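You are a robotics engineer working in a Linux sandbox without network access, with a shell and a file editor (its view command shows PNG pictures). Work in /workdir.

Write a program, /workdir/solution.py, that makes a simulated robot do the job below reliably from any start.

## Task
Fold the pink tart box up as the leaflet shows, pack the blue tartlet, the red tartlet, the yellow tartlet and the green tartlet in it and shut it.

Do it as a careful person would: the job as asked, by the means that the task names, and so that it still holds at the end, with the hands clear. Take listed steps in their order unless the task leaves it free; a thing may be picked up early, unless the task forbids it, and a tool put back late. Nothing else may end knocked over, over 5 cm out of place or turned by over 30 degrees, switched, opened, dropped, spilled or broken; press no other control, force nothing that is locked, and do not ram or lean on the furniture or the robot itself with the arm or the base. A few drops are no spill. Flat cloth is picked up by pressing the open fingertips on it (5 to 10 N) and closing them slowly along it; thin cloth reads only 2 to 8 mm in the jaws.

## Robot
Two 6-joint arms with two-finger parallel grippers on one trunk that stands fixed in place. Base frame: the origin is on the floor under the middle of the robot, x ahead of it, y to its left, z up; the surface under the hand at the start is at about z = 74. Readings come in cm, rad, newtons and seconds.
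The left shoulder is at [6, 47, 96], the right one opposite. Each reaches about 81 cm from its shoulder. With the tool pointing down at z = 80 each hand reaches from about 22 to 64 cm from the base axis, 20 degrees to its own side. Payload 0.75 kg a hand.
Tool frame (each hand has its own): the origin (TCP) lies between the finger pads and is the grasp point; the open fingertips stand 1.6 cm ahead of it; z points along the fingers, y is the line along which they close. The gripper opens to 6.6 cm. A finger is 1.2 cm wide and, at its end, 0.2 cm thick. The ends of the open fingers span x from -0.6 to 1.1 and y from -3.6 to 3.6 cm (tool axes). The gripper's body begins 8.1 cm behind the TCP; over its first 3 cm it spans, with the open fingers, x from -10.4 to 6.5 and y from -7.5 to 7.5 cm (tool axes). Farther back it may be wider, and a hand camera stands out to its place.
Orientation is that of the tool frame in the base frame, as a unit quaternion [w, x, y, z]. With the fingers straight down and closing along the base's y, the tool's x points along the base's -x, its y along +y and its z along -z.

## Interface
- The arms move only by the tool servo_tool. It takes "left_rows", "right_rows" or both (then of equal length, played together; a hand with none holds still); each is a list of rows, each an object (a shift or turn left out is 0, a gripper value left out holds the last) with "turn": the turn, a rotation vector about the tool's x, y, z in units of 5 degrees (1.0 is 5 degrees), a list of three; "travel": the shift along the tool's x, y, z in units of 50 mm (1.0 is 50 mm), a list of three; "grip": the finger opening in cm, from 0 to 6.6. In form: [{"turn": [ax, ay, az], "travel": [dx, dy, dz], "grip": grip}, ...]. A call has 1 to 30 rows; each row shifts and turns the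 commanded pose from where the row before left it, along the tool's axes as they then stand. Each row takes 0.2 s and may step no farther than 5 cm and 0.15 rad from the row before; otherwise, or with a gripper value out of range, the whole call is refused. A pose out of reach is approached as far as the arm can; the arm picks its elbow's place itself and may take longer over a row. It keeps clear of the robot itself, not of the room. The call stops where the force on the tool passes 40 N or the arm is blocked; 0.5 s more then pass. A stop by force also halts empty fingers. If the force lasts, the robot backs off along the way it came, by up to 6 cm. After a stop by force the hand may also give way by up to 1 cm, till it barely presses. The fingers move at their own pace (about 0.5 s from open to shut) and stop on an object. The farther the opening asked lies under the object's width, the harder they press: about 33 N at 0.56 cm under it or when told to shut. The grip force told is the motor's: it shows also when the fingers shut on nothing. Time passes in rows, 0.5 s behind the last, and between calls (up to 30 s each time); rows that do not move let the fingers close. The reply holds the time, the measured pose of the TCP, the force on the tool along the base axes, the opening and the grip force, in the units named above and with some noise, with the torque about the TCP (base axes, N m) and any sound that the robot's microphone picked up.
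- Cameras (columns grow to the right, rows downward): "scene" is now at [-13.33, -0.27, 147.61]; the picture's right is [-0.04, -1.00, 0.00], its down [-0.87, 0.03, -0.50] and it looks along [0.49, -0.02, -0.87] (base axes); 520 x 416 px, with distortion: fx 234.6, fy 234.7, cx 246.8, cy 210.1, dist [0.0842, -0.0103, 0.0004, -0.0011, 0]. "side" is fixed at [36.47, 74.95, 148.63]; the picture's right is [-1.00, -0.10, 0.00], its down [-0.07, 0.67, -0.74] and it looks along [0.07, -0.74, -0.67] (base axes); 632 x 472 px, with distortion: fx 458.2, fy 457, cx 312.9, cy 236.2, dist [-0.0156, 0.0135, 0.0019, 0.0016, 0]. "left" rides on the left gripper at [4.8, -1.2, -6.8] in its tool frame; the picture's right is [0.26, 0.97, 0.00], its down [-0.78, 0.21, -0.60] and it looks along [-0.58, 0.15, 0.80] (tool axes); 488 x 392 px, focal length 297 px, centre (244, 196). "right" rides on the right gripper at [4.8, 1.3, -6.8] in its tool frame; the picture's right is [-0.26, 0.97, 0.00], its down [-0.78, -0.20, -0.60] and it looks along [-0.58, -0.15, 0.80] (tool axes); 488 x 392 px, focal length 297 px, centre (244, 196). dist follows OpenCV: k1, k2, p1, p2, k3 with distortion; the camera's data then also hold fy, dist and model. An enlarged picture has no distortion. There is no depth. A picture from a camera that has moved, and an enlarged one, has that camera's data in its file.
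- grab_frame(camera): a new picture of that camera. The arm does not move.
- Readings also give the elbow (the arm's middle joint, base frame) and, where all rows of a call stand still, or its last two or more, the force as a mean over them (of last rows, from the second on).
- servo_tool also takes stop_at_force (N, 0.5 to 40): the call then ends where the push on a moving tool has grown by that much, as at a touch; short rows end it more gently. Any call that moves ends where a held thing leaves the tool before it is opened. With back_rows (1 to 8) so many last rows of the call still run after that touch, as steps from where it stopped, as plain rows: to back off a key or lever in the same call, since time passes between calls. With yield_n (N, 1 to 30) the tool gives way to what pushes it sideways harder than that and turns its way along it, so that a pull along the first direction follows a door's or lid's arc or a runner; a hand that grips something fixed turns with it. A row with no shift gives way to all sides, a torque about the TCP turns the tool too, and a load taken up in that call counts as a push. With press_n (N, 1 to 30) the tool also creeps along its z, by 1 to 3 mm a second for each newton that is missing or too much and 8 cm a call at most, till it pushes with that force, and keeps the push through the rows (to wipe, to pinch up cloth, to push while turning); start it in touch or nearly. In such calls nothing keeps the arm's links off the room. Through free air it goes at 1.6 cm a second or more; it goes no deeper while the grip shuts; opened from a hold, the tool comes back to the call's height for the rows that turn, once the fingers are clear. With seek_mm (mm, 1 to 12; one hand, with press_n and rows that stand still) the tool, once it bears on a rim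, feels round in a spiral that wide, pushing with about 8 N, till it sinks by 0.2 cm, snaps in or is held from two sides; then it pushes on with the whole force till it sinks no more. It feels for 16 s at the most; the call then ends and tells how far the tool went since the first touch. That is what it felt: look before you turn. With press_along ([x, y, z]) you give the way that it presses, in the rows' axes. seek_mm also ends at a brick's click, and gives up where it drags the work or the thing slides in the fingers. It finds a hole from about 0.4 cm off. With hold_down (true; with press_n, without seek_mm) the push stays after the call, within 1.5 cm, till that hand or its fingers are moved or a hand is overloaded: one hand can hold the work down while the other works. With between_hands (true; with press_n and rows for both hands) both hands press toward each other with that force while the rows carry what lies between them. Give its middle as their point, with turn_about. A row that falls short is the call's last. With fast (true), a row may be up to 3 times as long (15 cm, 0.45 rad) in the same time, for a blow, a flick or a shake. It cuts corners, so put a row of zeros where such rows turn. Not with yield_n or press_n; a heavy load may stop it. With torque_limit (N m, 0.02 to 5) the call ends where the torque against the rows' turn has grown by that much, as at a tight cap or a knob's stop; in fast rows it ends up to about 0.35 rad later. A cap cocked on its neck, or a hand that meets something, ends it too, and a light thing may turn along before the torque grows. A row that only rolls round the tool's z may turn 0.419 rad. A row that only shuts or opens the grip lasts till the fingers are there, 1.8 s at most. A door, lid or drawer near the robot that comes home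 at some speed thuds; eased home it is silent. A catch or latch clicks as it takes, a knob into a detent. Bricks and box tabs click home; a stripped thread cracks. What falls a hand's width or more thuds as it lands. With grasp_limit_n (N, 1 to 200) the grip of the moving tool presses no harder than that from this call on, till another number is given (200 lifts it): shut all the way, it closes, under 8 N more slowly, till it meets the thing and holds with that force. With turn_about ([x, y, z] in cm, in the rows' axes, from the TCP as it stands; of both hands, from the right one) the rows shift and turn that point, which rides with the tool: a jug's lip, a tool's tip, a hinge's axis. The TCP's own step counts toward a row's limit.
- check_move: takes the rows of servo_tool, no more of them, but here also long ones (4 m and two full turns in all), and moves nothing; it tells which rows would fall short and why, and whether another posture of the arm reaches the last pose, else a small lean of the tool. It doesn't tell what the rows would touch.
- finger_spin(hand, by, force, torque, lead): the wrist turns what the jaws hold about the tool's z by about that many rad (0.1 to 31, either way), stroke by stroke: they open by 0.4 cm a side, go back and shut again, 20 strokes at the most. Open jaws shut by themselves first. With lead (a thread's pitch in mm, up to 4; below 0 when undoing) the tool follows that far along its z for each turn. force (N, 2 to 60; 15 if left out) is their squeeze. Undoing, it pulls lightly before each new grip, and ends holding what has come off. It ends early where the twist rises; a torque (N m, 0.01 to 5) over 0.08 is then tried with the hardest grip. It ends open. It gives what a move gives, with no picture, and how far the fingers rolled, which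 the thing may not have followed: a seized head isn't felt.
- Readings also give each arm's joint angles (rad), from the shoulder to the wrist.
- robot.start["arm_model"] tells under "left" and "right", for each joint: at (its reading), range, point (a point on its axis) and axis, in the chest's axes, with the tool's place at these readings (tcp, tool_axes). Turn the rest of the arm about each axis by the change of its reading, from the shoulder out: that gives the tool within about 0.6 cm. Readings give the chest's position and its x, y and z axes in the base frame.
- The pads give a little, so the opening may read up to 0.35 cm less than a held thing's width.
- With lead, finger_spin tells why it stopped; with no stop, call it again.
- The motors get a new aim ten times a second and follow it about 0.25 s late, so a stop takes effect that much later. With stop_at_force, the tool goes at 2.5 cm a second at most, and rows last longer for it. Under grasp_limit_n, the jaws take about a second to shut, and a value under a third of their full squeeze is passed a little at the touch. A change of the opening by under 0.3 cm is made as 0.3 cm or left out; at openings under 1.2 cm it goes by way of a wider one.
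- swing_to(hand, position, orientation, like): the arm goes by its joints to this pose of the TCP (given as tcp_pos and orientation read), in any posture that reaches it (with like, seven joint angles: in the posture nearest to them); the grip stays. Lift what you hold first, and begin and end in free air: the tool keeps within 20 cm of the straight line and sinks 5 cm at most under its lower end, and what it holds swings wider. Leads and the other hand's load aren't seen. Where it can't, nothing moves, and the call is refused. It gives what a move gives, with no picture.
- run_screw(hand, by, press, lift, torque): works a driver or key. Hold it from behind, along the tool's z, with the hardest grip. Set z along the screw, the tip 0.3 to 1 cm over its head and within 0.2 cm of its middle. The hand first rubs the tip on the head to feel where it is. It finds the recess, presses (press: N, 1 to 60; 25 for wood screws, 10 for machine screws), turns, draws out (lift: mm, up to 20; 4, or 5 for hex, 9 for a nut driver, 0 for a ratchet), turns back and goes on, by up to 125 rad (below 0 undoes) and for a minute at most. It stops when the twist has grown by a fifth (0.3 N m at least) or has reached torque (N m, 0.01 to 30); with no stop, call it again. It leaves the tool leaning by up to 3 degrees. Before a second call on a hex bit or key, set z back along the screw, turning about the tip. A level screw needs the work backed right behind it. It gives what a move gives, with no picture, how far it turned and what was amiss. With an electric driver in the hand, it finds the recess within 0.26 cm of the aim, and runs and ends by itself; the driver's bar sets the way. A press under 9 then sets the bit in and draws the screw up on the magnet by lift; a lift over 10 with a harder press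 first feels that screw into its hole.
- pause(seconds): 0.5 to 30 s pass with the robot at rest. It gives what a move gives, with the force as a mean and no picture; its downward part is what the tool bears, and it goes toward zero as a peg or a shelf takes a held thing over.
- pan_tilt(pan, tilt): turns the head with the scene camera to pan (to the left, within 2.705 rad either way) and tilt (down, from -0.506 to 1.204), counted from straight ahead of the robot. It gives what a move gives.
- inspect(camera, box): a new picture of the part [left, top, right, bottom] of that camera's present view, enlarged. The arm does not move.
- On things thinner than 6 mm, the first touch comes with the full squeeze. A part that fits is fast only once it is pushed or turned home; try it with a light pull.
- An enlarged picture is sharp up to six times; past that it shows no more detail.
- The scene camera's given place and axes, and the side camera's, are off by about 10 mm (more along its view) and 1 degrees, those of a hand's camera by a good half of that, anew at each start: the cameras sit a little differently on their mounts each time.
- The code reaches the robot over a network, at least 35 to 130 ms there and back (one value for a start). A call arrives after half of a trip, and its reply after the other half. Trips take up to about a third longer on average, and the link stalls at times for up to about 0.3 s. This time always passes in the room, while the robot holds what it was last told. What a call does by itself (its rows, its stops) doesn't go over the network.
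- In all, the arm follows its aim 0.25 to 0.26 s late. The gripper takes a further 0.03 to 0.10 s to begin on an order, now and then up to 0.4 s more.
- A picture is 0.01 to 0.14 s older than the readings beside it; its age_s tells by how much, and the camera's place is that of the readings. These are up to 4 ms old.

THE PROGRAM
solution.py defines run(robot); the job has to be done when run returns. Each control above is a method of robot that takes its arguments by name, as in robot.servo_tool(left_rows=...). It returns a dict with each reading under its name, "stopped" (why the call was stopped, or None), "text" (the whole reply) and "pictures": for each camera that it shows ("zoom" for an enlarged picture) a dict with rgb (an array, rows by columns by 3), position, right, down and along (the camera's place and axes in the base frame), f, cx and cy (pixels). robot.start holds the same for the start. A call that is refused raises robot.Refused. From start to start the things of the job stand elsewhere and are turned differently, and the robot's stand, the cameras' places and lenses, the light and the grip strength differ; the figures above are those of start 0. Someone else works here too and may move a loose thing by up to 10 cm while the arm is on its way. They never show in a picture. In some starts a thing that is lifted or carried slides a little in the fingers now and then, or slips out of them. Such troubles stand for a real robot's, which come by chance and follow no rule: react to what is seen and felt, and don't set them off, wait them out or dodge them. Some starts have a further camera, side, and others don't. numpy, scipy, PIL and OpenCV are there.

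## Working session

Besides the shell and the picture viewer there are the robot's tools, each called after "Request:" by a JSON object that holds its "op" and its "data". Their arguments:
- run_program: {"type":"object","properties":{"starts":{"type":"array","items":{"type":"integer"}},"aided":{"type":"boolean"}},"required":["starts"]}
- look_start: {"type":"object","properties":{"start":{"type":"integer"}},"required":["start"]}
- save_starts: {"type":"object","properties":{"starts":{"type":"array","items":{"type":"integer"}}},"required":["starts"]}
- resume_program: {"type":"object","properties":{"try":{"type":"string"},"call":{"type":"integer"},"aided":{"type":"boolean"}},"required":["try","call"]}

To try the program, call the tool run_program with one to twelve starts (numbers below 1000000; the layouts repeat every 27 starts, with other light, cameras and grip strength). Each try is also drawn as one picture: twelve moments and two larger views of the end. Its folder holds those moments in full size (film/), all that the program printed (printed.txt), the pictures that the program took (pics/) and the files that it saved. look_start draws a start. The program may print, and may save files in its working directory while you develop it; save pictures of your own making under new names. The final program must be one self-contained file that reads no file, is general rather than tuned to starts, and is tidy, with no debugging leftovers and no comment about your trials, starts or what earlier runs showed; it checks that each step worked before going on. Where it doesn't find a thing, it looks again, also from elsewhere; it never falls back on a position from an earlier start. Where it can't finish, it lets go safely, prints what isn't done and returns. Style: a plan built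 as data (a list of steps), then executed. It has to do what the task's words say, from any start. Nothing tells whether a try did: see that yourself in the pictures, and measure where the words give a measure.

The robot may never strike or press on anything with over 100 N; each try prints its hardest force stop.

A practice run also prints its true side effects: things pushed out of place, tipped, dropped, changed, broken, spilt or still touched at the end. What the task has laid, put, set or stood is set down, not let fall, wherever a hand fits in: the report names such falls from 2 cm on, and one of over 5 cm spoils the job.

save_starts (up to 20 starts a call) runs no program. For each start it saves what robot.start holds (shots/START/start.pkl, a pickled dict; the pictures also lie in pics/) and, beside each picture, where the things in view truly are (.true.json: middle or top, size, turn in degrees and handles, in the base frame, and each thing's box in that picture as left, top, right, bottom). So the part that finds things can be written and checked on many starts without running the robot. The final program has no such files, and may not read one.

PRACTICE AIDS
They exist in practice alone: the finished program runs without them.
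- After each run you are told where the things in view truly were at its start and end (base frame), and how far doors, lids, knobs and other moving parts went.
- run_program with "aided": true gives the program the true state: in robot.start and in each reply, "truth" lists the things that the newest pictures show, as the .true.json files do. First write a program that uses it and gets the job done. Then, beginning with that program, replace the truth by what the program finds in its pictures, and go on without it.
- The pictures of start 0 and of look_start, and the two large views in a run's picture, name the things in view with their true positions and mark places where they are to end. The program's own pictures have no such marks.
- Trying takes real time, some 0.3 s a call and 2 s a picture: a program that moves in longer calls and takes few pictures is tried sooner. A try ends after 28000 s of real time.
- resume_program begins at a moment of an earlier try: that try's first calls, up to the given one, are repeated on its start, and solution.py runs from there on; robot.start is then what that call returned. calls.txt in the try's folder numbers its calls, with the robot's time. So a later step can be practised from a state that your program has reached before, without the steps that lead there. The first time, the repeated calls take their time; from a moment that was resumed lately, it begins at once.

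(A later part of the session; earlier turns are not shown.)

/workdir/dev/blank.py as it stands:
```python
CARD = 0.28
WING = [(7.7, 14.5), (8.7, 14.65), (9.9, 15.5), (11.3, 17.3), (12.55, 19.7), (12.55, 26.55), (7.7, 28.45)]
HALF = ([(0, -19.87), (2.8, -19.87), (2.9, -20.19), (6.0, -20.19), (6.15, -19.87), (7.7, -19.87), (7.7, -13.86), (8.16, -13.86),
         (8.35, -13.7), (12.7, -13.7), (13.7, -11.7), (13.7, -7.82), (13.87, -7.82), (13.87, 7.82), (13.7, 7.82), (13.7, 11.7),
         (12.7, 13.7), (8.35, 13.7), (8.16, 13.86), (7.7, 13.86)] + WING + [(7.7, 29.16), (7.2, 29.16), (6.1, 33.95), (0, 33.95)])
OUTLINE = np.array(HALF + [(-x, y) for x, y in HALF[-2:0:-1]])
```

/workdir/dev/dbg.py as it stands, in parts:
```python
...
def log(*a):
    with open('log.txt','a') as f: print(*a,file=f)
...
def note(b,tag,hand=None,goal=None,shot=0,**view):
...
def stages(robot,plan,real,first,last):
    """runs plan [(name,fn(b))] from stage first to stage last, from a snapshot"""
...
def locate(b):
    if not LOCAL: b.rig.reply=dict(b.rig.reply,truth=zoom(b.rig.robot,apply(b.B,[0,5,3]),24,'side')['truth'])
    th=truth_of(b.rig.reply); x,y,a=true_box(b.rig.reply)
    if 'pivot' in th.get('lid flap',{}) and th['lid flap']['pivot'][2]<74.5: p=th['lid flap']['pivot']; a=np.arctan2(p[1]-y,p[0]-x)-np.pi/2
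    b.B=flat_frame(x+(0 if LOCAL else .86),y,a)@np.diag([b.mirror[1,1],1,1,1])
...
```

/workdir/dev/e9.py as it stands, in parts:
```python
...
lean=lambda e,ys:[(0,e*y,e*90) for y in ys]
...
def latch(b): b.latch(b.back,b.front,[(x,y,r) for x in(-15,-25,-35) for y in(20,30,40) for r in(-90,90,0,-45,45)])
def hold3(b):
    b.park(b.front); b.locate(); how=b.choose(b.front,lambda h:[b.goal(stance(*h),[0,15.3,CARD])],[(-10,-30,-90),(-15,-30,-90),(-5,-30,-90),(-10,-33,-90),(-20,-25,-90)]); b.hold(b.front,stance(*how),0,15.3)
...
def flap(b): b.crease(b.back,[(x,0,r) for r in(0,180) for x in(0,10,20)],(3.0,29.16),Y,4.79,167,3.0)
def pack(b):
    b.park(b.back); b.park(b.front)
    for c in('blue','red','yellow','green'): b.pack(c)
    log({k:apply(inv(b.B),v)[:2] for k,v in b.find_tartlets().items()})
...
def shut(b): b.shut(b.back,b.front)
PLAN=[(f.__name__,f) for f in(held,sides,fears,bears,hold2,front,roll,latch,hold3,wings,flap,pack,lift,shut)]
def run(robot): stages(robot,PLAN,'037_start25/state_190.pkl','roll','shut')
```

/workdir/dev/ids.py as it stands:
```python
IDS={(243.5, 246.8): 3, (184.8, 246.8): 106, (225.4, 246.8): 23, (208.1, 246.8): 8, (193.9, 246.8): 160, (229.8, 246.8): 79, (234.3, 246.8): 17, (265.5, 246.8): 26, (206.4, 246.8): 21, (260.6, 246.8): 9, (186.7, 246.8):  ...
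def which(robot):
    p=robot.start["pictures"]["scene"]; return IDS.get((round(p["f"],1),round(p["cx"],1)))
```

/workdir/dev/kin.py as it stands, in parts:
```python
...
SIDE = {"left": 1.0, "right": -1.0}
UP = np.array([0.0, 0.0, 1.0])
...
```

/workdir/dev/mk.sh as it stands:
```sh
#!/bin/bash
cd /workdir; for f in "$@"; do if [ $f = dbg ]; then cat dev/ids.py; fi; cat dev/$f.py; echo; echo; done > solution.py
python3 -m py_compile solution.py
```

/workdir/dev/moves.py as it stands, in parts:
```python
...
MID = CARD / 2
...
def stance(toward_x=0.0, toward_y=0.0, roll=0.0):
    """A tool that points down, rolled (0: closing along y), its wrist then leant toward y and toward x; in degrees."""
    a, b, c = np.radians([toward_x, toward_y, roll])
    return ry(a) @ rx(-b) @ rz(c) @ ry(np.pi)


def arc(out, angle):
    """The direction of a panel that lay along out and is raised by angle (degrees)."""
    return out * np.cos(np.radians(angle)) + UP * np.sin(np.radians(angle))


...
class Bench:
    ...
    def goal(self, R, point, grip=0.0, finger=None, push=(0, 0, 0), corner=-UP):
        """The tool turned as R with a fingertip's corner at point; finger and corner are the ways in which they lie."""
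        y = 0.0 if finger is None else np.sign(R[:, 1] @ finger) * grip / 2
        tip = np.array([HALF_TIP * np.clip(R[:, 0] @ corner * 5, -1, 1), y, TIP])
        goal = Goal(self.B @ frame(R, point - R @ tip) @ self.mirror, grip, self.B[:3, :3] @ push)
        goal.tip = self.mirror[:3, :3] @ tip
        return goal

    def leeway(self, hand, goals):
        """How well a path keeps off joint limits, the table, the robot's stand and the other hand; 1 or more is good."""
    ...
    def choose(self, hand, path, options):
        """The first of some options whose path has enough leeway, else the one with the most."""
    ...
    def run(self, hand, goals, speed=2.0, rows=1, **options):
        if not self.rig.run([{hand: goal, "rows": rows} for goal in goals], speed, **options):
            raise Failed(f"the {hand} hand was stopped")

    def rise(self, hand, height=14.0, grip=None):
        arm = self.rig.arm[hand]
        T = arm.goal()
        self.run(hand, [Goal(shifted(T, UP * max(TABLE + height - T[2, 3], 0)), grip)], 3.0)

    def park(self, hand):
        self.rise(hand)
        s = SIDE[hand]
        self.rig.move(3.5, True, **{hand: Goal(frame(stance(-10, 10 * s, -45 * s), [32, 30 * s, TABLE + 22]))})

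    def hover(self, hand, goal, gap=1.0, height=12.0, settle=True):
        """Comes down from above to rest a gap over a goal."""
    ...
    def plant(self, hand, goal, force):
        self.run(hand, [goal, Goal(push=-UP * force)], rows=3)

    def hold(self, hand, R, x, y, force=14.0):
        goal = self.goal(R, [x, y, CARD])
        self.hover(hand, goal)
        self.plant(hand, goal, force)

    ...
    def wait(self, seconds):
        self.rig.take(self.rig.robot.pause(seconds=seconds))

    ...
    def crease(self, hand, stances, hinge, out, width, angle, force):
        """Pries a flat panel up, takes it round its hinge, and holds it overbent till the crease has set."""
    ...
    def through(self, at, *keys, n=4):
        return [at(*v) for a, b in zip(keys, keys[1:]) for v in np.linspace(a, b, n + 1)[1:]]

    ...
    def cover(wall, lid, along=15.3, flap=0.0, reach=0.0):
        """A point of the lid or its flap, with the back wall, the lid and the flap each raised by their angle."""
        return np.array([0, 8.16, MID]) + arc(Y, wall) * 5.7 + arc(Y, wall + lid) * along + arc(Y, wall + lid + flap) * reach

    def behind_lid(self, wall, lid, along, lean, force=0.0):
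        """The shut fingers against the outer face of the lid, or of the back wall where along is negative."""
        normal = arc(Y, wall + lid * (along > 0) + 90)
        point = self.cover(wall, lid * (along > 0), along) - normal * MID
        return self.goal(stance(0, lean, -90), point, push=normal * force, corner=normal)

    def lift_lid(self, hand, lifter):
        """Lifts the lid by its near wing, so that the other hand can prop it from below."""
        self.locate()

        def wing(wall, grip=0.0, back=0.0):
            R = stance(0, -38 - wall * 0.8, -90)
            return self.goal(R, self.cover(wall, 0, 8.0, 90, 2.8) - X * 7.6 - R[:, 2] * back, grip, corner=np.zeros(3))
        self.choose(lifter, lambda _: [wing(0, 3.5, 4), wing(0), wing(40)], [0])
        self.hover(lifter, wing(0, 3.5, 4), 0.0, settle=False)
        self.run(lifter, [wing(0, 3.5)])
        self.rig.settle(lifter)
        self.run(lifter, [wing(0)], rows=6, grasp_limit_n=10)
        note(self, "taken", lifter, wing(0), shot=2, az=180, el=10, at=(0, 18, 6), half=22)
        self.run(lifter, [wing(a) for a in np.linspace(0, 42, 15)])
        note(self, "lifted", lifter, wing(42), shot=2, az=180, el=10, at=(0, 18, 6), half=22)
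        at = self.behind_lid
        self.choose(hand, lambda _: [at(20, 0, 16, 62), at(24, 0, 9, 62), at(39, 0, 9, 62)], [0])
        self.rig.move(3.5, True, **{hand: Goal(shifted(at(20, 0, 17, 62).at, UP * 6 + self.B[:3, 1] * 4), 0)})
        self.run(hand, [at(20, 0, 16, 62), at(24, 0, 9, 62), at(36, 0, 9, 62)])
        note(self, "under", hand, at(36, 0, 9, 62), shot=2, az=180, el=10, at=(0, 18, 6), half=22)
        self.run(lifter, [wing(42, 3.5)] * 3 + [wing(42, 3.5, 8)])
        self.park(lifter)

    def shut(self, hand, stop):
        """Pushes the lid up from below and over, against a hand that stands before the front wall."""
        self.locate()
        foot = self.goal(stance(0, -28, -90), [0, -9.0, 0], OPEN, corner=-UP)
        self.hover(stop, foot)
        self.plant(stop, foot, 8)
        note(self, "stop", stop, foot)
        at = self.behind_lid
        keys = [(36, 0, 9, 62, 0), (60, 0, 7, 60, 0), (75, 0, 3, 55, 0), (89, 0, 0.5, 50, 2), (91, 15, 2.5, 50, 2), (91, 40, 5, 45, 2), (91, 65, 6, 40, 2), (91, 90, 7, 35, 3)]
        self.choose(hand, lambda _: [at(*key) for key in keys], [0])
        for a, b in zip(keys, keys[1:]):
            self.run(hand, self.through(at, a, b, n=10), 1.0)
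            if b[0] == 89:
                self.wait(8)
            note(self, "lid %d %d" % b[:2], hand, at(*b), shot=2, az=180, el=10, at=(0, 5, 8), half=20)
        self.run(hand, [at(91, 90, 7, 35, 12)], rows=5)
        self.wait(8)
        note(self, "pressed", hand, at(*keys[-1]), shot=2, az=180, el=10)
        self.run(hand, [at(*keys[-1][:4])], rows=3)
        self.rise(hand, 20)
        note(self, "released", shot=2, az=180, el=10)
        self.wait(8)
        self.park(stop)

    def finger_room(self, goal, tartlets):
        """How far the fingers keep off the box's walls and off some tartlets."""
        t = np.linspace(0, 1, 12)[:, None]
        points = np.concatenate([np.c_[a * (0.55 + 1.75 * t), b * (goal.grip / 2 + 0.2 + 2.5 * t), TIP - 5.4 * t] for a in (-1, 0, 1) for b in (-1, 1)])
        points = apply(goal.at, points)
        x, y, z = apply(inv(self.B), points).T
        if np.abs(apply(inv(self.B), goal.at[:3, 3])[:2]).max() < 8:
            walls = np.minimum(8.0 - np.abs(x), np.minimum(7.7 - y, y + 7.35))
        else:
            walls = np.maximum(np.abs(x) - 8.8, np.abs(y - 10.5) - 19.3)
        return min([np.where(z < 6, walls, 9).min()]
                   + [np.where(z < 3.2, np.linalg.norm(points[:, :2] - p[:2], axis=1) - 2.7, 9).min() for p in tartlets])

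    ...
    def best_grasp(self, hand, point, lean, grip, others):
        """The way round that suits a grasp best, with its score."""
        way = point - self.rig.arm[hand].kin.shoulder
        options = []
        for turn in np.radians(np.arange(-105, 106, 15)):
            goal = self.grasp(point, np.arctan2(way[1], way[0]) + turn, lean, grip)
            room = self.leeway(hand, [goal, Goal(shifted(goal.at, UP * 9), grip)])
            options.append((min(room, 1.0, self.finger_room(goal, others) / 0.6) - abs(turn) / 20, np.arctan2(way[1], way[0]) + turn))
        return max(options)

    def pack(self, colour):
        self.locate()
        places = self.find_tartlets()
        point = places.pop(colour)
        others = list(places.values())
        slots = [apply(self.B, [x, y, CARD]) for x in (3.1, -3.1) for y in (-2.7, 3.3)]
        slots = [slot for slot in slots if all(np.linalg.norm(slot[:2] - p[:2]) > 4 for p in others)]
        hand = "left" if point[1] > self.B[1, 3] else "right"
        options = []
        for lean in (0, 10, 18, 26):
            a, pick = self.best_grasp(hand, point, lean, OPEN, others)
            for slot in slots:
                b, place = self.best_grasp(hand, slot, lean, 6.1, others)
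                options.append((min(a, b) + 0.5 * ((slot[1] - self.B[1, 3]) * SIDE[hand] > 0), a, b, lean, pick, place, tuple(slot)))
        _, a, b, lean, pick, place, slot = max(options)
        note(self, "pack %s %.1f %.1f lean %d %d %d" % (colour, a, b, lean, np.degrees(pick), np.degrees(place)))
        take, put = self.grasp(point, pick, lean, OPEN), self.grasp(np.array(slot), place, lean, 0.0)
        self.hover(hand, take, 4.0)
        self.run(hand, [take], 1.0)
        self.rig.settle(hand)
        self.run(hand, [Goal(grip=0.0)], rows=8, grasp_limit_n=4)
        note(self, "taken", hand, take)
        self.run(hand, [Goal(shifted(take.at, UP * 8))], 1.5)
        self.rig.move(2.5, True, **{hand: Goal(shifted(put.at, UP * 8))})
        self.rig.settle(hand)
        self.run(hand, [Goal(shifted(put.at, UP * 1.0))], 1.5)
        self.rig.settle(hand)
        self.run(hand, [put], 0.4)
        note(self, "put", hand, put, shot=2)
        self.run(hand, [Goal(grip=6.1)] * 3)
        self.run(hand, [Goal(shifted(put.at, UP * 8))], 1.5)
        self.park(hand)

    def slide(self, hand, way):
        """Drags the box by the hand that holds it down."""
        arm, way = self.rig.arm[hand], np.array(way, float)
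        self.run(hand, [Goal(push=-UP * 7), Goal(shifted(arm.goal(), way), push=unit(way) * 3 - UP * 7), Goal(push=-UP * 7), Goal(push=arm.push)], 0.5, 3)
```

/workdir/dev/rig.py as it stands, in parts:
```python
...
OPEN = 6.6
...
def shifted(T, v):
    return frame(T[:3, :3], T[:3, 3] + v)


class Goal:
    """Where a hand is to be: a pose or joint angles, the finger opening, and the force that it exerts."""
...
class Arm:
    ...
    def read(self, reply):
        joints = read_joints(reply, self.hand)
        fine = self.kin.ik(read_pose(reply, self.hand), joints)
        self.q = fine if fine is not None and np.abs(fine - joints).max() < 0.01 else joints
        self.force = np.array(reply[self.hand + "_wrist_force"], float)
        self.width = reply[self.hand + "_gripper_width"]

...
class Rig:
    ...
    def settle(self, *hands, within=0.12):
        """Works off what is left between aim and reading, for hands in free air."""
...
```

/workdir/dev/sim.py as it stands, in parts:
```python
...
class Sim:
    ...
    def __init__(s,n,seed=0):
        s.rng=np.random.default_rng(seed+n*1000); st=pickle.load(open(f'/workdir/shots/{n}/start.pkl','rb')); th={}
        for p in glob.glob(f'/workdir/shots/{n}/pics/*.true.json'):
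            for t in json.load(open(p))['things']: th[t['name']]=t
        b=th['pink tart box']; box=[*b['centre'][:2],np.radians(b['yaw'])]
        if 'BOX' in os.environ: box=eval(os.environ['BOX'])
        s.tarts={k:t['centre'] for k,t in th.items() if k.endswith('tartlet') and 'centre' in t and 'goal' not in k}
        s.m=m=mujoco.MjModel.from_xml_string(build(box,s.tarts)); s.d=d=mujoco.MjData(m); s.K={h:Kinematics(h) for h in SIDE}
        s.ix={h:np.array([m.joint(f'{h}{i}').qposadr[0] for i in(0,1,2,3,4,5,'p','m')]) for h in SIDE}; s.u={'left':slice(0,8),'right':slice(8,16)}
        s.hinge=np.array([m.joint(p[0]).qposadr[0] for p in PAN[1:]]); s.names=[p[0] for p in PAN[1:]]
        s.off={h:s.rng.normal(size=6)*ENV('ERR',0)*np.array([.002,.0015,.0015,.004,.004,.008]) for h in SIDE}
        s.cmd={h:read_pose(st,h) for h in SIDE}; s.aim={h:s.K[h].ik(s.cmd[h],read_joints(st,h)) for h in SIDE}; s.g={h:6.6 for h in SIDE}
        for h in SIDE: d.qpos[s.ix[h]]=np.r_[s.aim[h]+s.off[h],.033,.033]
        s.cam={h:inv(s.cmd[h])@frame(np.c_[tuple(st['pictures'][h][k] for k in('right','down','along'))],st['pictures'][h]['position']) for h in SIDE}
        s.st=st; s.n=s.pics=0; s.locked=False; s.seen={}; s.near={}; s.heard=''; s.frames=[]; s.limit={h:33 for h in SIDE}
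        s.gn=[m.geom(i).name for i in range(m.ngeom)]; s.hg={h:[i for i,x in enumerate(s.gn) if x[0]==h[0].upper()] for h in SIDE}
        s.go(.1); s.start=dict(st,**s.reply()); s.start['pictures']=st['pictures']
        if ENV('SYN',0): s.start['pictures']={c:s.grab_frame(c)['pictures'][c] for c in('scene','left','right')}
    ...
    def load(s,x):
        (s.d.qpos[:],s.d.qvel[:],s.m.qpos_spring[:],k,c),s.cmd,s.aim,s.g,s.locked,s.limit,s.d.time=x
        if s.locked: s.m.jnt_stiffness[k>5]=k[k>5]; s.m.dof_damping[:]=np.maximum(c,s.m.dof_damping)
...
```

```bash
cd /workdir; python3 - <<'E'
s=open('dev/moves.py').read()
s=s.replace("R = stance(0, -38 - wall * 0.8, -90)","R = stance(0, -40 - wall * 0.75, 90)").replace("self.cover(wall, 0, 8.0, 90, 2.8)","self.cover(wall, 0, 7.0, 90, 2.6)")
s=s.replace("foot = self.goal(stance(0, -28, -90)","foot = self.goal(stance(0, -28, 90)")
s=s.replace("np.arange(-105, 106, 15)","np.arange(-165, 166, 15)").replace("for lean in (0, 10, 18, 26):","for lean in (18, -18, 26, -26, 10, 0):")
s=s.replace("self.best_grasp(hand, slot, lean, 6.1, others)","self.best_grasp(hand, slot, lean, 5.7, others)")
s=s.replace("min(a, b) + 0.5 * ((slot[1] - self.B[1, 3]) * SIDE[hand] > 0)","min(a, b) + 0.3 * ((slot[1] - self.B[1, 3]) * SIDE[hand] < 0)")
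s=s.replace("self.run(hand, [Goal(grip=6.1)] * 3)","self.run(hand, [Goal(grip=5.9)] * 3)")
open('dev/moves.py','w').write(s)
import json,glob,numpy as np
D=[]
for n in range(27):
    th={}
    for f in glob.glob(f'shots/{n}/pics/*.true.json'):
        for t in json.load(open(f))['things']: th[t['name']]=t
    D.append([round(np.hypot(th[c+' tartlet']['centre'][0]-6,abs(th[c+' tartlet']['centre'][1])-47)) if c+' tartlet' in th else -1 for c in('blue','red','yellow','green')])
print(D)
E
dev/mk.sh kin blank rig calib moves dbg e9; BOX="(39.5,-4,0)" K=0.005 MUTE=insist,planted,pinched,pried,up,set,behind,wall,over,down,nip,hover,press FROM=pack python3 dev/sim.py 25 | cut -c1-260
```

```text
[[43, 39, 23, 54], [28, 44, 56, 33], [33, 50, 32, 48], [47, 58, 63, 32], [33, 62, 28, 61], [32, 39, 36, 65], [39, 41, 49, 62], [33, 59, 48, 23], [63, 37, 32, 54], [28, 42, 46, 30], [26, 47, 28, 42], [28, 39, 60, 47], [48, 33, 43, 35], [57, 53, 45, 57], [59, 36, 69, 52], [64, 32, 39, 61], [35, 43, 29, 39], [38, 49, 29, 50], [27, 45, 35, 40], [46, 43, 50, 34], [39, 32, 32, 52], [39, 55, 32, 59], [37, 47, 39, 61], [56, 53, 41, 38], [50, 31, 34, 54], [36, 46, 27, 37], [25, 53, 53, 44]]
#204 pack blue 1.0 0.9 lean -26 -17 -221  | lbe=89 rbe=90 box=39.4,-4.9,-0 | Rfm-lid:14
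#208 taken at 1.1,41.1,1.21 e -0.0,0.0,-0.0 g5.40/4 |  | Lfp-blue:4 Lfm-blue:4
#214 put at 3.1,-2.7,1.49 e -0.0,0.0,-0.0 g5.40/4 | lbe=90 rbe=91 | Lfp-blue:4 Lfm-blue:4 blue-box:1
#219 pack red 1.0 -0.1 lean 10 -50 -83  |  | Lfp-blue:4 Lfm-blue:4
#223 taken at 10.0,35.5,1.26 e 0.1,-0.0,0.1 g5.40/4 |  | Lfp-red:4 Lfm-red:4
#227 put at 3.0,3.2,1.55 e -0.1,-0.1,0.1 g5.40/4 | rs=91 | Lfp-red:5 Lfm-red:4 Lfp-rs:1 box-red:1
#231 pack yellow 1.0 0.5 lean -26 14 -33  | rs=93 box=39.5,-4.9,-0 | Lfp-rs:3 Lfp-red:4 Lfm-red:4 rfe-wt:6
#235 taken at -7.7,-35.5,1.22 e -0.0,-0.0,0.0 g5.40/4 |  | Rfp-yellow:4 Rfm-yellow:4
#240 put at -3.2,3.3,1.51 e -0.0,-0.0,0.0 g5.40/4 |  | Rfp-yellow:4 Rfm-yellow:4
#244 pack green 1.0 -0.4 lean 10 8 217  |  | Rfp-yellow:4 Rfm-yellow:4
#248 taken at 2.8,-36.4,1.23 e 0.0,0.0,0.0 g5.40/4 |  | Rfp-green:4 Rfm-green:4
#253 put at -3.1,-2.8,1.97 e 0.1,-0.1,0.5 g5.40/4 |  | Rfp-green:4 Rfm-green:4 box-yellow:4 Rfm-yellow:3
{'blue': array([ 3.01, -2.59]), 'red': array([2.99, 3.31]), 'yellow': array([-3.11,  3.29]), 'green': array([-3.09, -2.71])}
#258 == pack  | box=39.4,-4.8,-0 | Rfp-green:4 Rfm-yellow:4 Rfm-green:4 blue-box:1 box-red:1 box-yellow:5 Rfp-iw:2
#258 choose 0 [ 1.7  1.4  4.4  3.6  6.   1.2 12.3]  |  | 
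#263 taken at -7.6,20.9,2.74 e -0.0,0.0,-0.0 g0.28/10 | llw=90 | box-green:1 Rfp-llw:10 Rfm-llw:10
#264 lifted at -7.9,15.9,10.35 e -0.3,0.1,-0.2 g0.28/10 | bw=36 llw=91 lid=-1 box=39.5,-5.4,1 t2 | Rfp-llw:11 Rfm-llw:11 box-yellow:1 box-green:1
#264 choose 0 [ 3.5  3.7  6.9  2.4  6.1  1.5 26.1]  |  | 
#266 under at 0.1,20.2,8.67 e 0.1,0.1,-0.0 g0.00/0 | bw=38 llw=90 lid=3 box=39.7,-5.2,-0 | Rfp-llw:11 Rfm-llw:11 blue-box:1 box-green:1
#269 == lift  | bw=29 llw=91 lid=13 | 
   #271 servo_tool ['STOP force']
FAILED shut the right hand was stopped
#271 shut  | bw=28 lid=15 box=39.7,-5.1,0 | box-yellow:1 box-green:1 Rfp-wt:24 fw-lfe:6 fw-rfe:6 Rfm-wt:16
== sim 25 time 621 calls 71 pics 0 real 17
```

```bash
cd /workdir; sed -i 's/foot = self.goal(stance(0, -28, 90), \[0, -9.0, 0\], OPEN, corner=-UP)/foot = self.goal(stance(0, -28, 90), [0, -9.8, 0], OPEN, corner=-UP)/' dev/moves.py
dev/mk.sh kin blank rig calib moves dbg e9; BOX="(39.5,-4,0)" K=0.005 MUTE=insist,planted,pinched,pried,up,set,behind,wall,over,down,nip,hover,press FROM=lift python3 dev/sim.py 25 | cut -c1-260
```

```text
#258 choose 0 [ 1.7  1.4  4.4  3.6  6.   1.2 12.3]  |  | 
#263 taken at -7.6,20.9,2.74 e -0.0,0.0,-0.0 g0.28/10 | llw=90 | box-green:1 Rfp-llw:10 Rfm-llw:10
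#264 lifted at -7.9,15.9,10.35 e -0.3,0.1,-0.2 g0.28/10 | bw=36 llw=91 lid=-1 box=39.5,-5.4,1 t2 | Rfp-llw:11 Rfm-llw:11 box-yellow:1 box-green:1
#264 choose 0 [ 3.5  3.7  6.9  2.4  6.1  1.5 26.1]  |  | 
#266 under at 0.1,20.2,8.67 e 0.1,0.1,-0.0 g0.00/0 | bw=38 llw=90 lid=3 box=39.7,-5.2,-0 | Rfp-llw:11 Rfm-llw:11
#269 == lift  | bw=29 llw=91 lid=13 | 
#272 stop at 0.0,-9.8,0.05 e 0.0,-0.0,0.0 g6.57/0 |  | Rfm-table:7 Rfp-table:5
#272 choose 0 [ 2.1  2.   7.   3.1  2.1  2.6 25.1]  |  | 
#273 lid 60 0 at 0.3,14.8,11.11 e 0.3,0.2,0.0 g0.00/0 | bw=43 lid=29 | Rfp-table:5 Rfm-table:5 Lfm-lid:1
#274 lid 75 0 at 0.4,10.8,8.78 e 0.4,0.2,0.3 g0.00/0 | bw=51 lid=54 | Rfp-table:5 Rfm-table:5 Lfm-lid:2
#276 lid 89 0 at 1.4,8.8,8.54 e 1.4,0.4,2.2 g0.03/1 | bw=59 lbe=91 lfe=91 llw=93 lid=58 rfe=91 box=40.0,-5.8,-2 | Rfp-table:5 Rfm-table:15 Lfm-lid:24 blue-box:1 box-red:1 box-yellow:1 box-green:1 llw-ls:28 Rfm-fw:16 Lfp-lid:6 lbe-llw:10 rbe-rlw:9
#277 lid 91 15 at 1.4,8.4,8.64 e 1.4,0.9,0.4 g0.00/0 | bw=63 lbe=107 llw=97 lid=56 rbe=107 rlw=97 box=40.1,-5.8,-2 | Rfp-table:1 Rfm-table:14 Lfm-lid:13 Rfm-fw:8 box-yellow:1 lbe-llw:9 rbe-rlw:8
#278 lid 91 40 at -0.1,4.8,9.61 e -0.1,-0.1,-0.1 g0.00/0 | bw=82 lbe=90 lfe=90 llw=91 ls=92 lid=52 rbe=91 rfe=90 rlw=94 rs=92 box=39.7,-5.9,0 | Rfp-table:5 Rfm-table:13 Lfm-lid:6 Rfm-fw:5 box-green:1 lbe-llw:5 rbe-rlw:3 llw-ls:1 Rfp-fw:1 Lfp-lid:1
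#279 lid 91 65 at -0.1,2.7,8.16 e -0.1,0.1,-0.2 g-0.00/0 | bw=91 lid=65 rlw=93 | Rfp-table:5 Rfm-table:5 Rfp-fw:1 Lfp-lid:1
#280 lid 91 90 at 0.1,2.2,7.72 e 0.1,1.2,1.9 g-0.07/0 | lid=71 rbe=92 box=39.7,-5.9,-0 | Rfp-table:6 Rfm-table:14 Lfp-lid:22 Rfp-fw:4 bw-lbe:9 bw-rbe:9 lf-wt:9 Lfm-lid:4 Rfm-fw:16
   #281 servo_tool ['STOP force']
FAILED shut the left hand was stopped
#281 shut  | rbe=91 rlw=94 | Rfm-table:13 Lfp-lid:27 Lfm-lid:6 Rfm-fw:14 bw-lbe:9 bw-rbe:9 lf-wt:12
== sim 25 time 651 calls 23 pics 0 real 13
```

View /workdir/pics/t.png

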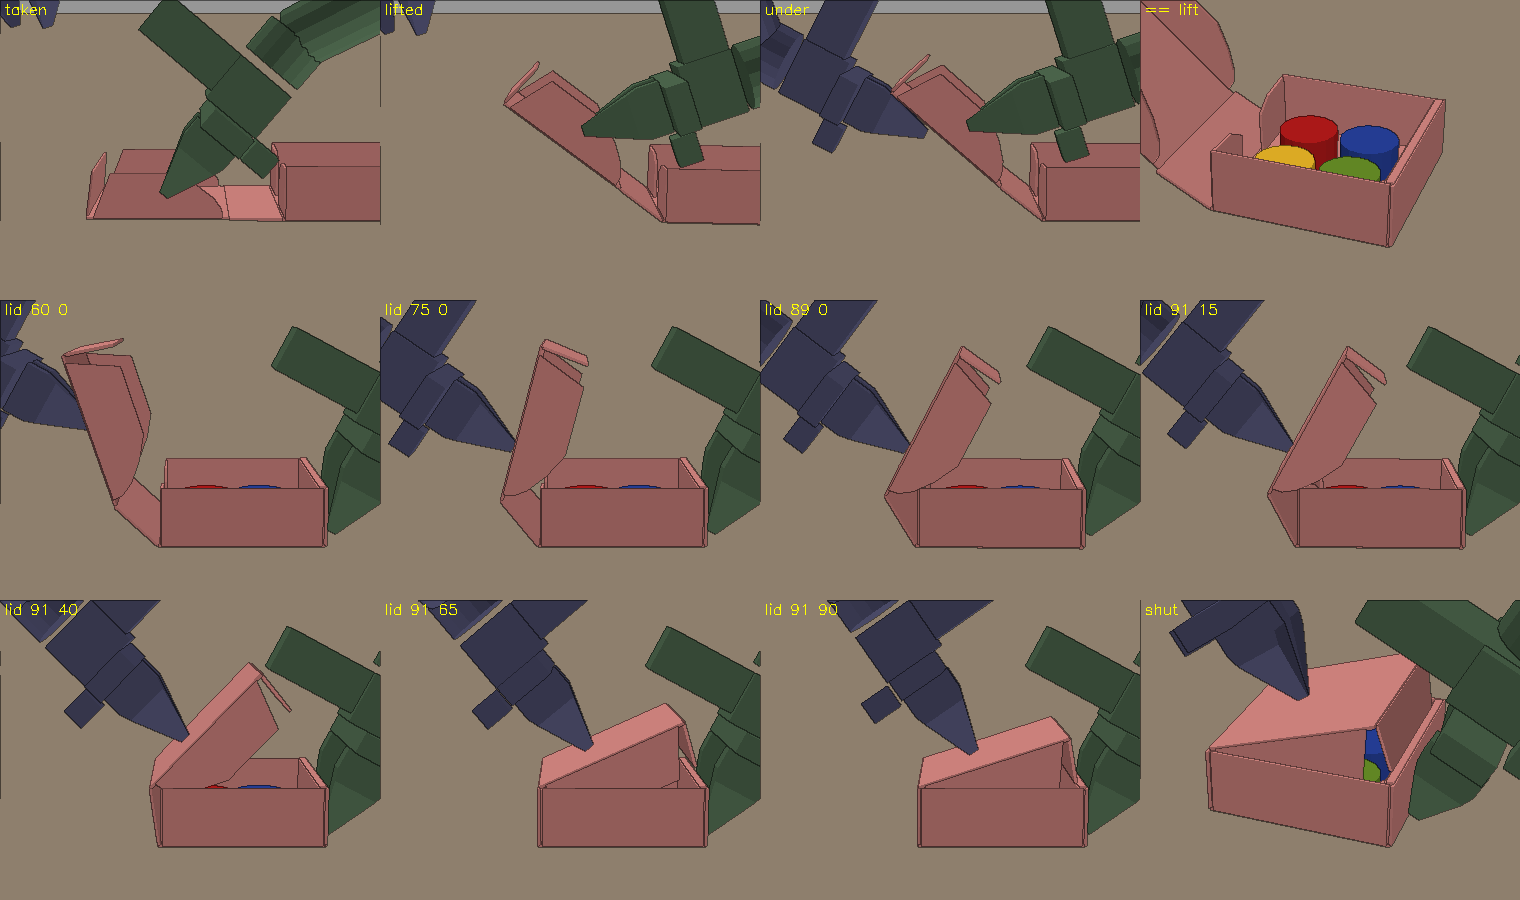

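```bash
cd /workdir; python3 - <<'E'
s=open('dev/moves.py').read()
a=s.index("    def lift_lid(self"); b=s.index("    def finger_room(self")
new='''    def lift_lid(self, hand, lifter):
        """Lifts the lid by its near wing, so that the other hand can prop the back wall from behind."""
        self.locate()

        def wing(wall, lid, grip=0.0, back=0.0):
            R = stance(0, -40 - (wall + lid) * 0.55, 90)
            return self.goal(R, self.cover(wall, lid, 7.0, 90, 2.6) - X * 7.6 - R[:, 2] * back, grip, corner=np.zeros(3))
        self.choose(lifter, lambda _: [wing(0, 0, 3.5, 4), wing(0, 0), wing(44, 24)], [0])
        self.hover(lifter, wing(0, 0, 3.5, 4), 0.0, settle=False)
        self.run(lifter, [wing(0, 0, 3.5)])
        self.rig.settle(lifter)
        self.run(lifter, [wing(0, 0)], rows=6, grasp_limit_n=6)
        note(self, "taken", lifter, wing(0, 0), shot=2, az=180, el=10, at=(0, 18, 6), half=22)
        self.run(lifter, self.through(wing, (0, 0), (20, 5), (44, 24), n=12))
        note(self, "lifted", lifter, wing(44, 24), shot=2, az=180, el=10, at=(0, 18, 6), half=22)
        prop = self.behind_lid(40, 0, -1.0, 60)
        away = Goal(shifted(prop.at, self.B[:3, 1] * 9 + UP * 3), 0)
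        self.choose(hand, lambda _: [away, prop], [0])
        self.hover(hand, away, 0.0, settle=False)
        self.run(hand, [prop])
        note(self, "under", hand, prop, shot=2, az=180, el=10, at=(0, 18, 6), half=22)
        self.run(lifter, self.through(wing, (44, 24), (44, 14)) + [wing(44, 14, 3.5)] * 3 + [wing(44, 14, 3.5, 8)])
        self.park(lifter)

    def shut(self, hand, guide):
        """Stands the back wall up against a hand before the front wall, lays the lid over, and tucks the flap in."""
        self.locate()
        foot = self.goal(stance(0, -42, 90), [0, -9.8, 0], OPEN)
        self.hover(guide, Goal(shifted(foot.at, -self.B[:3, 1]), OPEN), settle=False)
        self.plant(guide, foot, 8)
        note(self, "stop", guide, foot)
        at = self.behind_lid
        keys = [(40, 0, -1, 60, 0), (90, 0, -1, 55, 3.5), (91, 8, 0.5, 55, 3), (91, 30, 3.5, 50, 2.5), (91, 58, 6, 42, 2)]
        self.choose(hand, lambda _: [at(*key) for key in keys], [0])
        for a, b in zip(keys, keys[1:]):
            self.run(hand, self.through(at, a, b, n=12), 1.0)
            if b[0] == 90:
                self.wait(8)
            note(self, "lid %d %d" % b[:2], hand, at(*b), shot=2, az=180, el=10, at=(0, 5, 8), half=20)

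        def flap(lid, angle, gap=0.0):
            normal = arc(Y, 90 + lid + angle + 90)
            return self.goal(stance(0, -60, 90), self.cover(90, lid, 15.3, angle, 3.0) - normal * (MID + gap), 5.0, corner=Y, push=normal * (gap == 0))
        self.run(guide, [Goal(shifted(foot.at, UP * 3 - self.B[:3, 1] * 4)), flap(58, 50, 3.0), flap(58, 80, 0.1), flap(58, 105)], 1.5)
        note(self, "guide", guide, flap(58, 105), shot=2, az=180, el=10)
        self.rig.run([{hand: at(91, a, 6, 42, 2), guide: flap(min(a, 75), 108)} for a in np.linspace(58, 79, 15)], 1.0)
        note(self, "entered", guide, flap(75, 108), shot=2, az=180, el=10)
        self.run(guide, [Goal(shifted(flap(75, 108).at, UP - self.B[:3, 1] * 5))])
        self.run(hand, self.through(at, (91, 79, 6, 42, 2), (91, 90, 6, 42, 3), n=8) + [at(91, 90, 6, 42, f) for f in (6, 9, 12)])
        self.wait(8)
        note(self, "pressed", hand, at(91, 90, 6, 42), shot=2, az=180, el=10)
        self.run(hand, [at(91, 90, 6, 42)], rows=3)
        self.rise(hand, 20)
        note(self, "released", shot=2, az=180, el=10)
        self.wait(8)
        self.park(guide)

'''
s=s[:a]+new+s[b:]
open('dev/moves.py','w').write(s)
E
dev/mk.sh kin blank rig calib moves dbg e9; BOX="(39.5,-4,0)" K=0.005 MUTE=insist,planted,pinched,pried,up,set,behind,wall,over,down,nip,hover,press FROM=lift python3 dev/sim.py 25 | cut -c1-260
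```

```text
#258 choose 0 [ 1.7  1.4  3.7  2.3  6.   1.2 12.2]  |  | 
#263 taken at -7.6,20.9,2.74 e -0.0,0.0,-0.0 g0.28/6 | llw=90 | Rfp-llw:6 Rfm-llw:6
#264 lifted at -7.9,12.6,11.43 e -0.3,0.1,-0.1 g0.28/6 | bw=46 llw=92 lid=6 box=39.8,-6.2,2 | Rfp-llw:7 Rfm-llw:7 blue-box:1 box-red:1 box-yellow:1 box-green:1
#264 choose 0 [ 3.   3.3  6.1  2.7  5.5  0.5 23.3]  |  | 
#267 under at 1.3,12.7,3.61 e 1.3,0.8,0.6 g-0.00/0 | bw=43 llw=90 lid=11 lf=99 box=39.5,-7.2,-2 | Rfp-llw:7 Rfm-llw:7 blue-box:1 box-red:1 box-yellow:1 Lmount-lf:5
#270 == lift  | bw=26 llw=91 lid=37 lf=97 box=39.0,-6.9,-3 | Lmount-lf:4 Rfp-llw:7 Rfm-llw:7 blue-box:1 box-yellow:1 box-green:1 box-red:1
#273 stop at 0.0,-9.9,0.07 e 0.0,-0.1,0.1 g6.58/0 | lid=38 | Lmount-lf:1 Rfm-table:6 Rfp-table:6
#273 choose 0 [ 2.3  2.2  6.5  3.5  7.8  0.5 24.2]  |  | 
#275 lid 90 0 at 0.2,7.8,5.76 e 0.2,-0.5,0.9 g-0.01/0 | bw=87 lfe=91 lid=22 rfe=91 box=38.9,-7.8,-3 | Rfp-table:6 Rfm-table:7 Lmount-lf:2 blue-box:1 box-red:1 box-green:1 Lfm-lid:6 Rfm-fw:3 Lfm-bw:5 Rfp-fw:1
#276 lid 91 8 at -0.6,7.6,6.22 e -0.6,-0.5,-0.1 g0.00/0 | lid=24 box=38.7,-7.7,-2 t2 | Rfp-table:7 Rfm-table:5 Lfm-bw:2 Rfp-fw:2 Lfp-bw:2 Lfp-lid:2
#277 lid 91 30 at -0.3,6.3,8.59 e -0.3,-0.1,-0.3 g-0.00/0 | bw=91 lfe=90 lid=26 rfe=90 box=38.9,-7.8,-3 t10 | Rfp-table:7 Rfm-table:5 Lfp-lid:1 Rfp-fw:1 Lfp-bw:1
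#278 lid 91 58 at 4.3,6.5,9.55 e 4.3,3.5,0.5 g-0.01/0 | lfe=91 lid=30 rbe=92 rfe=91 box=41.6,-7.4,-21 t16 | Rfp-table:7 Rfm-table:16 Lfp-lid:1 Rfp-fw:1 box-yellow:1 box-green:1 bw-lbe:7 bw-rbe:7 Lfm-lid:4 Rfm-fw:11 Lfm-bw:10
   #279 servo_tool ['STOP force']
FAILED shut the right hand was stopped
#279 shut  | bw=88 lbe=89 lid=21 rbe=90 rs=90 box=39.1,-10.1,-29 t50 | Rfm-table:16 Lfm-bw:9 Lfm-lid:11 Rfm-fw:17 blue-box:5 box-red:1 box-yellow:2 box-green:2 bw-lbe:5 bw-rbe:9 Lfp-lid:3 Rfp-fw:18 fw-lfe:6 fw-rfe:6 blue-rs:8 red-rs:2 red-yellow:1 bw-yellow:2 
== sim 25 time 650 calls 21 pics 0 real 16
```

```bash
cd /workdir; python3 - <<'E'
s=open('dev/moves.py').read()
s=s.replace("-40 - (wall + lid) * 0.55","-38 - (wall + lid) * 0.68").replace("wing(44, 24)","wing(42, 13)").replace("(0, 0), (20, 5), (44, 24), n=12","(0, 0), (20, 3), (42, 13), n=12").replace("rows=6, grasp_limit_n=6)\n        note(self, \"taken\", lifter","rows=7, grasp_limit_n=4)\n        note(self, \"taken\", lifter")
s=s.replace("prop = self.behind_lid(40, 0, -1.0, 60)","prop = self.behind_lid(37, 13, 4.0, 63)")
s=s.replace("self.through(wing, (44, 24), (44, 14)) + [wing(44, 14, 3.5)] * 3 + [wing(44, 14, 3.5, 8)]","self.through(wing, (42, 13), (37, 13)) + [wing(37, 13, 3.5)] * 3 + [wing(37, 13, 3.5, 8)]")
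s=s.replace('''        self.locate()
        foot = self.goal(stance(0, -42, 90), [0, -9.8, 0], OPEN)
        self.hover(guide, Goal(shifted(foot.at, -self.B[:3, 1]), OPEN), settle=False)
        self.plant(guide, foot, 8)
''','''        foot = self.goal(stance(0, -42, 90), [0, -9.0, 0], OPEN)
        self.hover(guide, Goal(shifted(foot.at, -self.B[:3, 1] * 3.5), OPEN), settle=False)
        self.run(guide, [Goal(shifted(foot.at, UP), push=self.B[:3, 1] * 1.5)], 0.8)
        self.plant(guide, foot, 8)
''')
s=s.replace("keys = [(40, 0, -1, 60, 0), (90, 0, -1, 55, 3.5), (91, 8, 0.5, 55, 3), (91, 30, 3.5, 50, 2.5), (91, 58, 6, 42, 2)]","keys = [(37, 13, 4, 63, 0), (65, 18, 4, 60, 1), (90, 26, 4, 55, 1.5), (91, 48, 4.3, 48, 2.5), (91, 58, 8, 42, 1.5)]")
s=s.replace("self.run(hand, self.through(at, a, b, n=12), 1.0)\n            if b[0] == 90:\n                self.wait(8)","self.run(hand, self.through(at, a, b, n=20), 1.0)")
s=s.replace(", 6, 42",", 8, 42")
open('dev/moves.py','w').write(s)
E
dev/mk.sh kin blank rig calib moves dbg e9; BOX="(39.5,-4,0)" K=0.005 MUTE=insist,planted,pinched,pried,up,set,behind,wall,over,down,nip,hover,press FROM=lift python3 dev/sim.py 25 | cut -c1-260
```

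```text
#258 choose 0 [ 1.9  1.3  3.8  2.7  5.6  1.1 12.2]  |  | 
#263 taken at -7.6,20.9,2.74 e -0.0,0.0,-0.0 g0.28/4 | llw=90 | box-red:1 Rfp-llw:4 Rfm-llw:4
#264 lifted at -8.0,14.4,11.02 e -0.4,0.1,-0.2 g0.28/4 | bw=42 llw=91 lid=9 box=39.3,-5.0,1 | Rfp-llw:5 Rfm-llw:5 box-red:1 box-yellow:1 box-green:1
#264 choose 0 [ 3.4  3.5  6.4  2.9  5.2  1.7 25.7]  |  | 
#267 under at 0.1,15.4,6.61 e 0.1,0.1,0.1 g0.00/0 | bw=41 lid=11 box=39.4,-5.0,0 | Rfp-llw:5 Rfm-llw:5
#270 == lift  | bw=39 lid=8 box=39.5,-4.9,-0 | Rfp-llw:5 Rfm-llw:5 box-green:1 Lfp-lid:1
#274 stop at -0.1,-8.9,0.07 e -0.1,0.1,0.1 g6.59/0 | bw=40 box=39.6,-4.6,-0 | Lfp-lid:1 blue-box:1 box-red:1 Rfm-fw:3 Rfp-fw:3 Rfm-table:5 Rfp-table:6
#274 choose 0 [ 2.1  2.3  6.4  2.9  6.7  1.7 25. ]  |  | 
#275 lid 65 18 at 0.1,11.2,9.25 e 0.1,0.0,-0.0 g0.00/0 | bw=66 lid=19 box=39.5,-4.7,0 | Rfp-table:6 Rfm-table:5 Lfp-lid:1 Lfm-lid:1
#276 lid 90 26 at 0.0,6.5,9.48 e 0.0,-0.0,-0.0 g0.00/0 | bw=88 lid=32 | Rfp-table:6 Rfm-table:5 Lfp-lid:1 Rfp-fw:1
#277 lid 91 48 at 1.5,6.3,8.98 e 1.5,1.4,0.2 g0.03/1 | bw=91 lid=36 rbe=92 rlw=94 box=40.4,-4.5,-5 | Rfp-table:6 Rfm-table:12 Lfp-lid:4 Rfp-fw:3 Lfm-lid:13 llw-ls:13 bw-lbe:6 bw-rbe:5 Rfm-fw:10 rlw-rs:8
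#278 lid 91 58 at 5.2,4.9,11.05 e 5.2,3.7,1.0 g-0.02/0 | lfe=91 llw=92 rfe=91 box=43.1,-4.2,-22 t9 | Rfp-table:3 Rfm-table:14 Lfm-lid:14 Rfm-fw:11 llw-ls:21 bw-lbe:6 rlw-rs:7 bw-rbe:6 ls-wt:1
#279 guide at -0.2,-5.6,11.14 e -0.2,0.2,0.0 g5.00/0 | bw=88 lfe=90 llw=91 lid=38 rbe=91 rfe=90 rlw=93 box=39.7,-8.8,1 | Rfp-table:6 Rfm-table:12 Lfm-lid:12 Rfm-fw:10 blue-box:1 box-red:1 box-yellow:1 box-green:1 ls-wt:1 iw-ls:1 llw-ls:15 bw-lbe:6 rlw-rs:9 bw-
#280 entered at -0.2,-6.3,6.88 e -0.2,0.3,0.1 g5.00/0 | bw=90 lbe=89 lfe=91 lid=37 rfe=91 rlw=94 box=39.9,-10.5,-0 | Lfp-lid:3 blue-box:2 box-red:1 box-yellow:1 box-green:1 llw-ls:25 rlw-rs:3 Lfm-lid:12
#283 pressed at 1.0,-0.1,7.21 e 1.0,-0.1,1.4 g-0.00/0 | bw=91 lbe=90 lfe=90 ls=92 lid=58 lf=96 rfe=90 rs=92 box=40.1,-11.0,-0 | Lfp-lid:6 Lfm-lid:20 blue-box:1 box-red:1 box-yellow:1 box-green:1 llw-ls:48 bw-lbe:7 rlw-rs:2 bw-rbe:5 Rfp-lf:2 Rfm-lf:1
#285 released  | bw=66 ls=93 lid=43 lf=97 rlw=93 rs=93 | Lfp-lid:3 Lfm-lid:13 Rfp-lf:1 bw-lbe:2 bw-rbe:2
#288 == shut  |  | 
== sim 25 time 682 calls 30 pics 0 real 19
```

```bash
cd /workdir; python3 - <<'E'
s=open('dev/e9.py').read()
a=s.index('def hold3(b)'); b=s.index('def pack(b)')
s=s[:a]+'''def shift(b):
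    b.park(b.front); b.locate(); b.hold(b.front,stance(0,-22,90),0,3.5); b.slide(b.front,[39.8-b.B[0,3],-1.6-b.B[1,3],0])
def hold3(b):
    b.rise(b.front); b.locate(); how=b.choose(b.front,lambda h:[b.goal(stance(*h),[0,15.3,CARD])],[(-10,-35,90),(-15,-35,90),(-15,-40,90),(-20,-35,90)]); b.hold(b.front,stance(*how),0,15.3)
def wings(b):
    for s in(1,-1): b.crease(b.back,lean(1,(12,20,5,25,0))+[(0,y,-90) for y in(12,20,25)],(s*7.7,23.5),s*X,4.85,163,3.0)
def flap(b): b.crease(b.back,[(x,0,r) for r in(0,180) for x in(0,10,20)],(3.0,29.16),Y,4.79,150,3.0)
'''+s[b:]
s=s.replace("latch,hold3","latch,shift,hold3")
open('dev/e9.py','w').write(s)
E
dev/mk.sh kin blank rig calib moves dbg e9; BOX="(39.5,-4,0)" K=0.005 MUTE=insist,planted,pinched,pried,up,set,behind,wall,over,down,nip,hover,press,taken FROM=shift python3 dev/sim.py 25 | cut -c1-260
```

```text
#150 == shift  | lbe=91 rbe=92 box=40.1,-2.1,-0 | Rfp-box:9 Rfm-box:21
#151 choose (-10, -35, 90) [ 1.9  1.  13.3 14.3  8.9 -0.3 15.5]  | lbe=90 rbe=91 box=40.0,-2.2,-0 | Rfp-box:3 Rfm-box:7
FAILED hold3 the right hand has no room
#151 hold3  |  | 
== sim 25 time 360 calls 7 pics 0 real 2
```

```bash
cd /workdir; cat > dev/e10.py <<'E'
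import itertools
def test(b):
    b.locate(); b.B[1,3]=-2.0; b.B[0,3]=39.5
    for x,y in((0,15.3),(-3,15.3),(0,17)):
        opts=list(itertools.product((0,-10,-20,-30,-40),(-10,-20,-30,-40,-50,-60),(0,90,-90,180,45,-45,135,-135)))
        sc=sorted(((round(b.leeway(b.front,[b.goal(stance(*o),[x,y,CARD])]),2),o,b.why) for o in opts),key=lambda t:-t[0])
        log(x,y)
        for s in sc[:6]: log(s)
PLAN=[('shift',None),('test',test)]
def run(robot): stages(robot,PLAN,'','test','test')
E
dev/mk.sh kin blank rig calib moves dbg e10; BOX="(39.5,-4,0)" K=0.005 FROM=test python3 dev/sim.py 25 | cut -c1-260
```

```text
0 15.3
(np.float64(0.82), (-40, -20, 45), array([ 2.3,  1. , 11. , 14.6,  7.6,  0.8,  6.6]))
(np.float64(0.39), (-40, -20, -135), array([ 2.3,  1. , 11. ,  4.5, 12.4,  0.4,  6.6]))
(np.float64(0.28), (-10, -30, 45), array([ 2.5,  0.7, 14. , 19.5, 11.8,  0.3, 14.8]))
(np.float64(0.27), (-30, -20, 0), array([ 2.5,  0.8, 12.7, 11.1, 10.8,  0.3, 10.7]))
(np.float64(0.27), (-30, -20, 180), array([ 2.5,  0.8, 12.7,  7.9, 10.8,  0.3,  7.1]))
(np.float64(0.14), (-10, -30, -90), array([ 2.5,  0.7, 14. ,  3.7, 12.5,  0.1, 14.9]))
-3 15.3
(np.float64(1.13), (-30, -20, -45), array([ 2.3,  1.1, 12.3,  5.1, 11.2,  1.2,  7.6]))
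(np.float64(1.03), (-30, -20, 45), array([ 2.4,  1. , 12.4, 15.7,  7.5,  1.3,  7.7]))
(np.float64(1.03), (-30, -20, -135), array([ 2.4,  1. , 12.4,  3.4, 11.9,  1.2,  7.7]))
(np.float64(0.91), (-30, -20, 135), array([ 2.3,  1.1, 12.3, 14. , 11.2,  0.9,  3.7]))
(np.float64(0.85), (-20, -20, -45), array([ 2.7,  0.8, 13.9,  6.7, 11.4,  1.6, 12. ]))
(np.float64(0.85), (-20, -20, 135), array([ 2.7,  0.8, 13.9, 12.4,  9.9,  0.9,  7.2]))
0 17
(np.float64(0.86), (-30, -30, 45), array([ 1.5,  1. , 13. , 16.6,  8.7,  0.9,  9.6]))
(np.float64(0.49), (-40, -30, 45), array([ 1.3,  1.2, 10.5, 13.9,  8.2,  0.5,  7.2]))
(np.float64(-0.18), (-20, -30, 0), array([ 2. ,  0.8, 14.8, 13.2, 10.7, -0.2, 13.8]))
(np.float64(-0.18), (-20, -30, 180), array([ 2. ,  0.8, 14.8,  5.8, 10.7, -0.2, 10.6]))
(np.float64(-0.2), (-30, -30, -135), array([ 1.5,  1. , 13. ,  2.4, 12.6, -0.2,  9.6]))
(np.float64(-0.21), (-30, -30, -90), array([ 1.5,  1. , 12.9,  0.8, 11.3, -0.2,  9.3]))
#150 == test  |  | 
== sim 25 time 358 calls 0 pics 0 real 0
```

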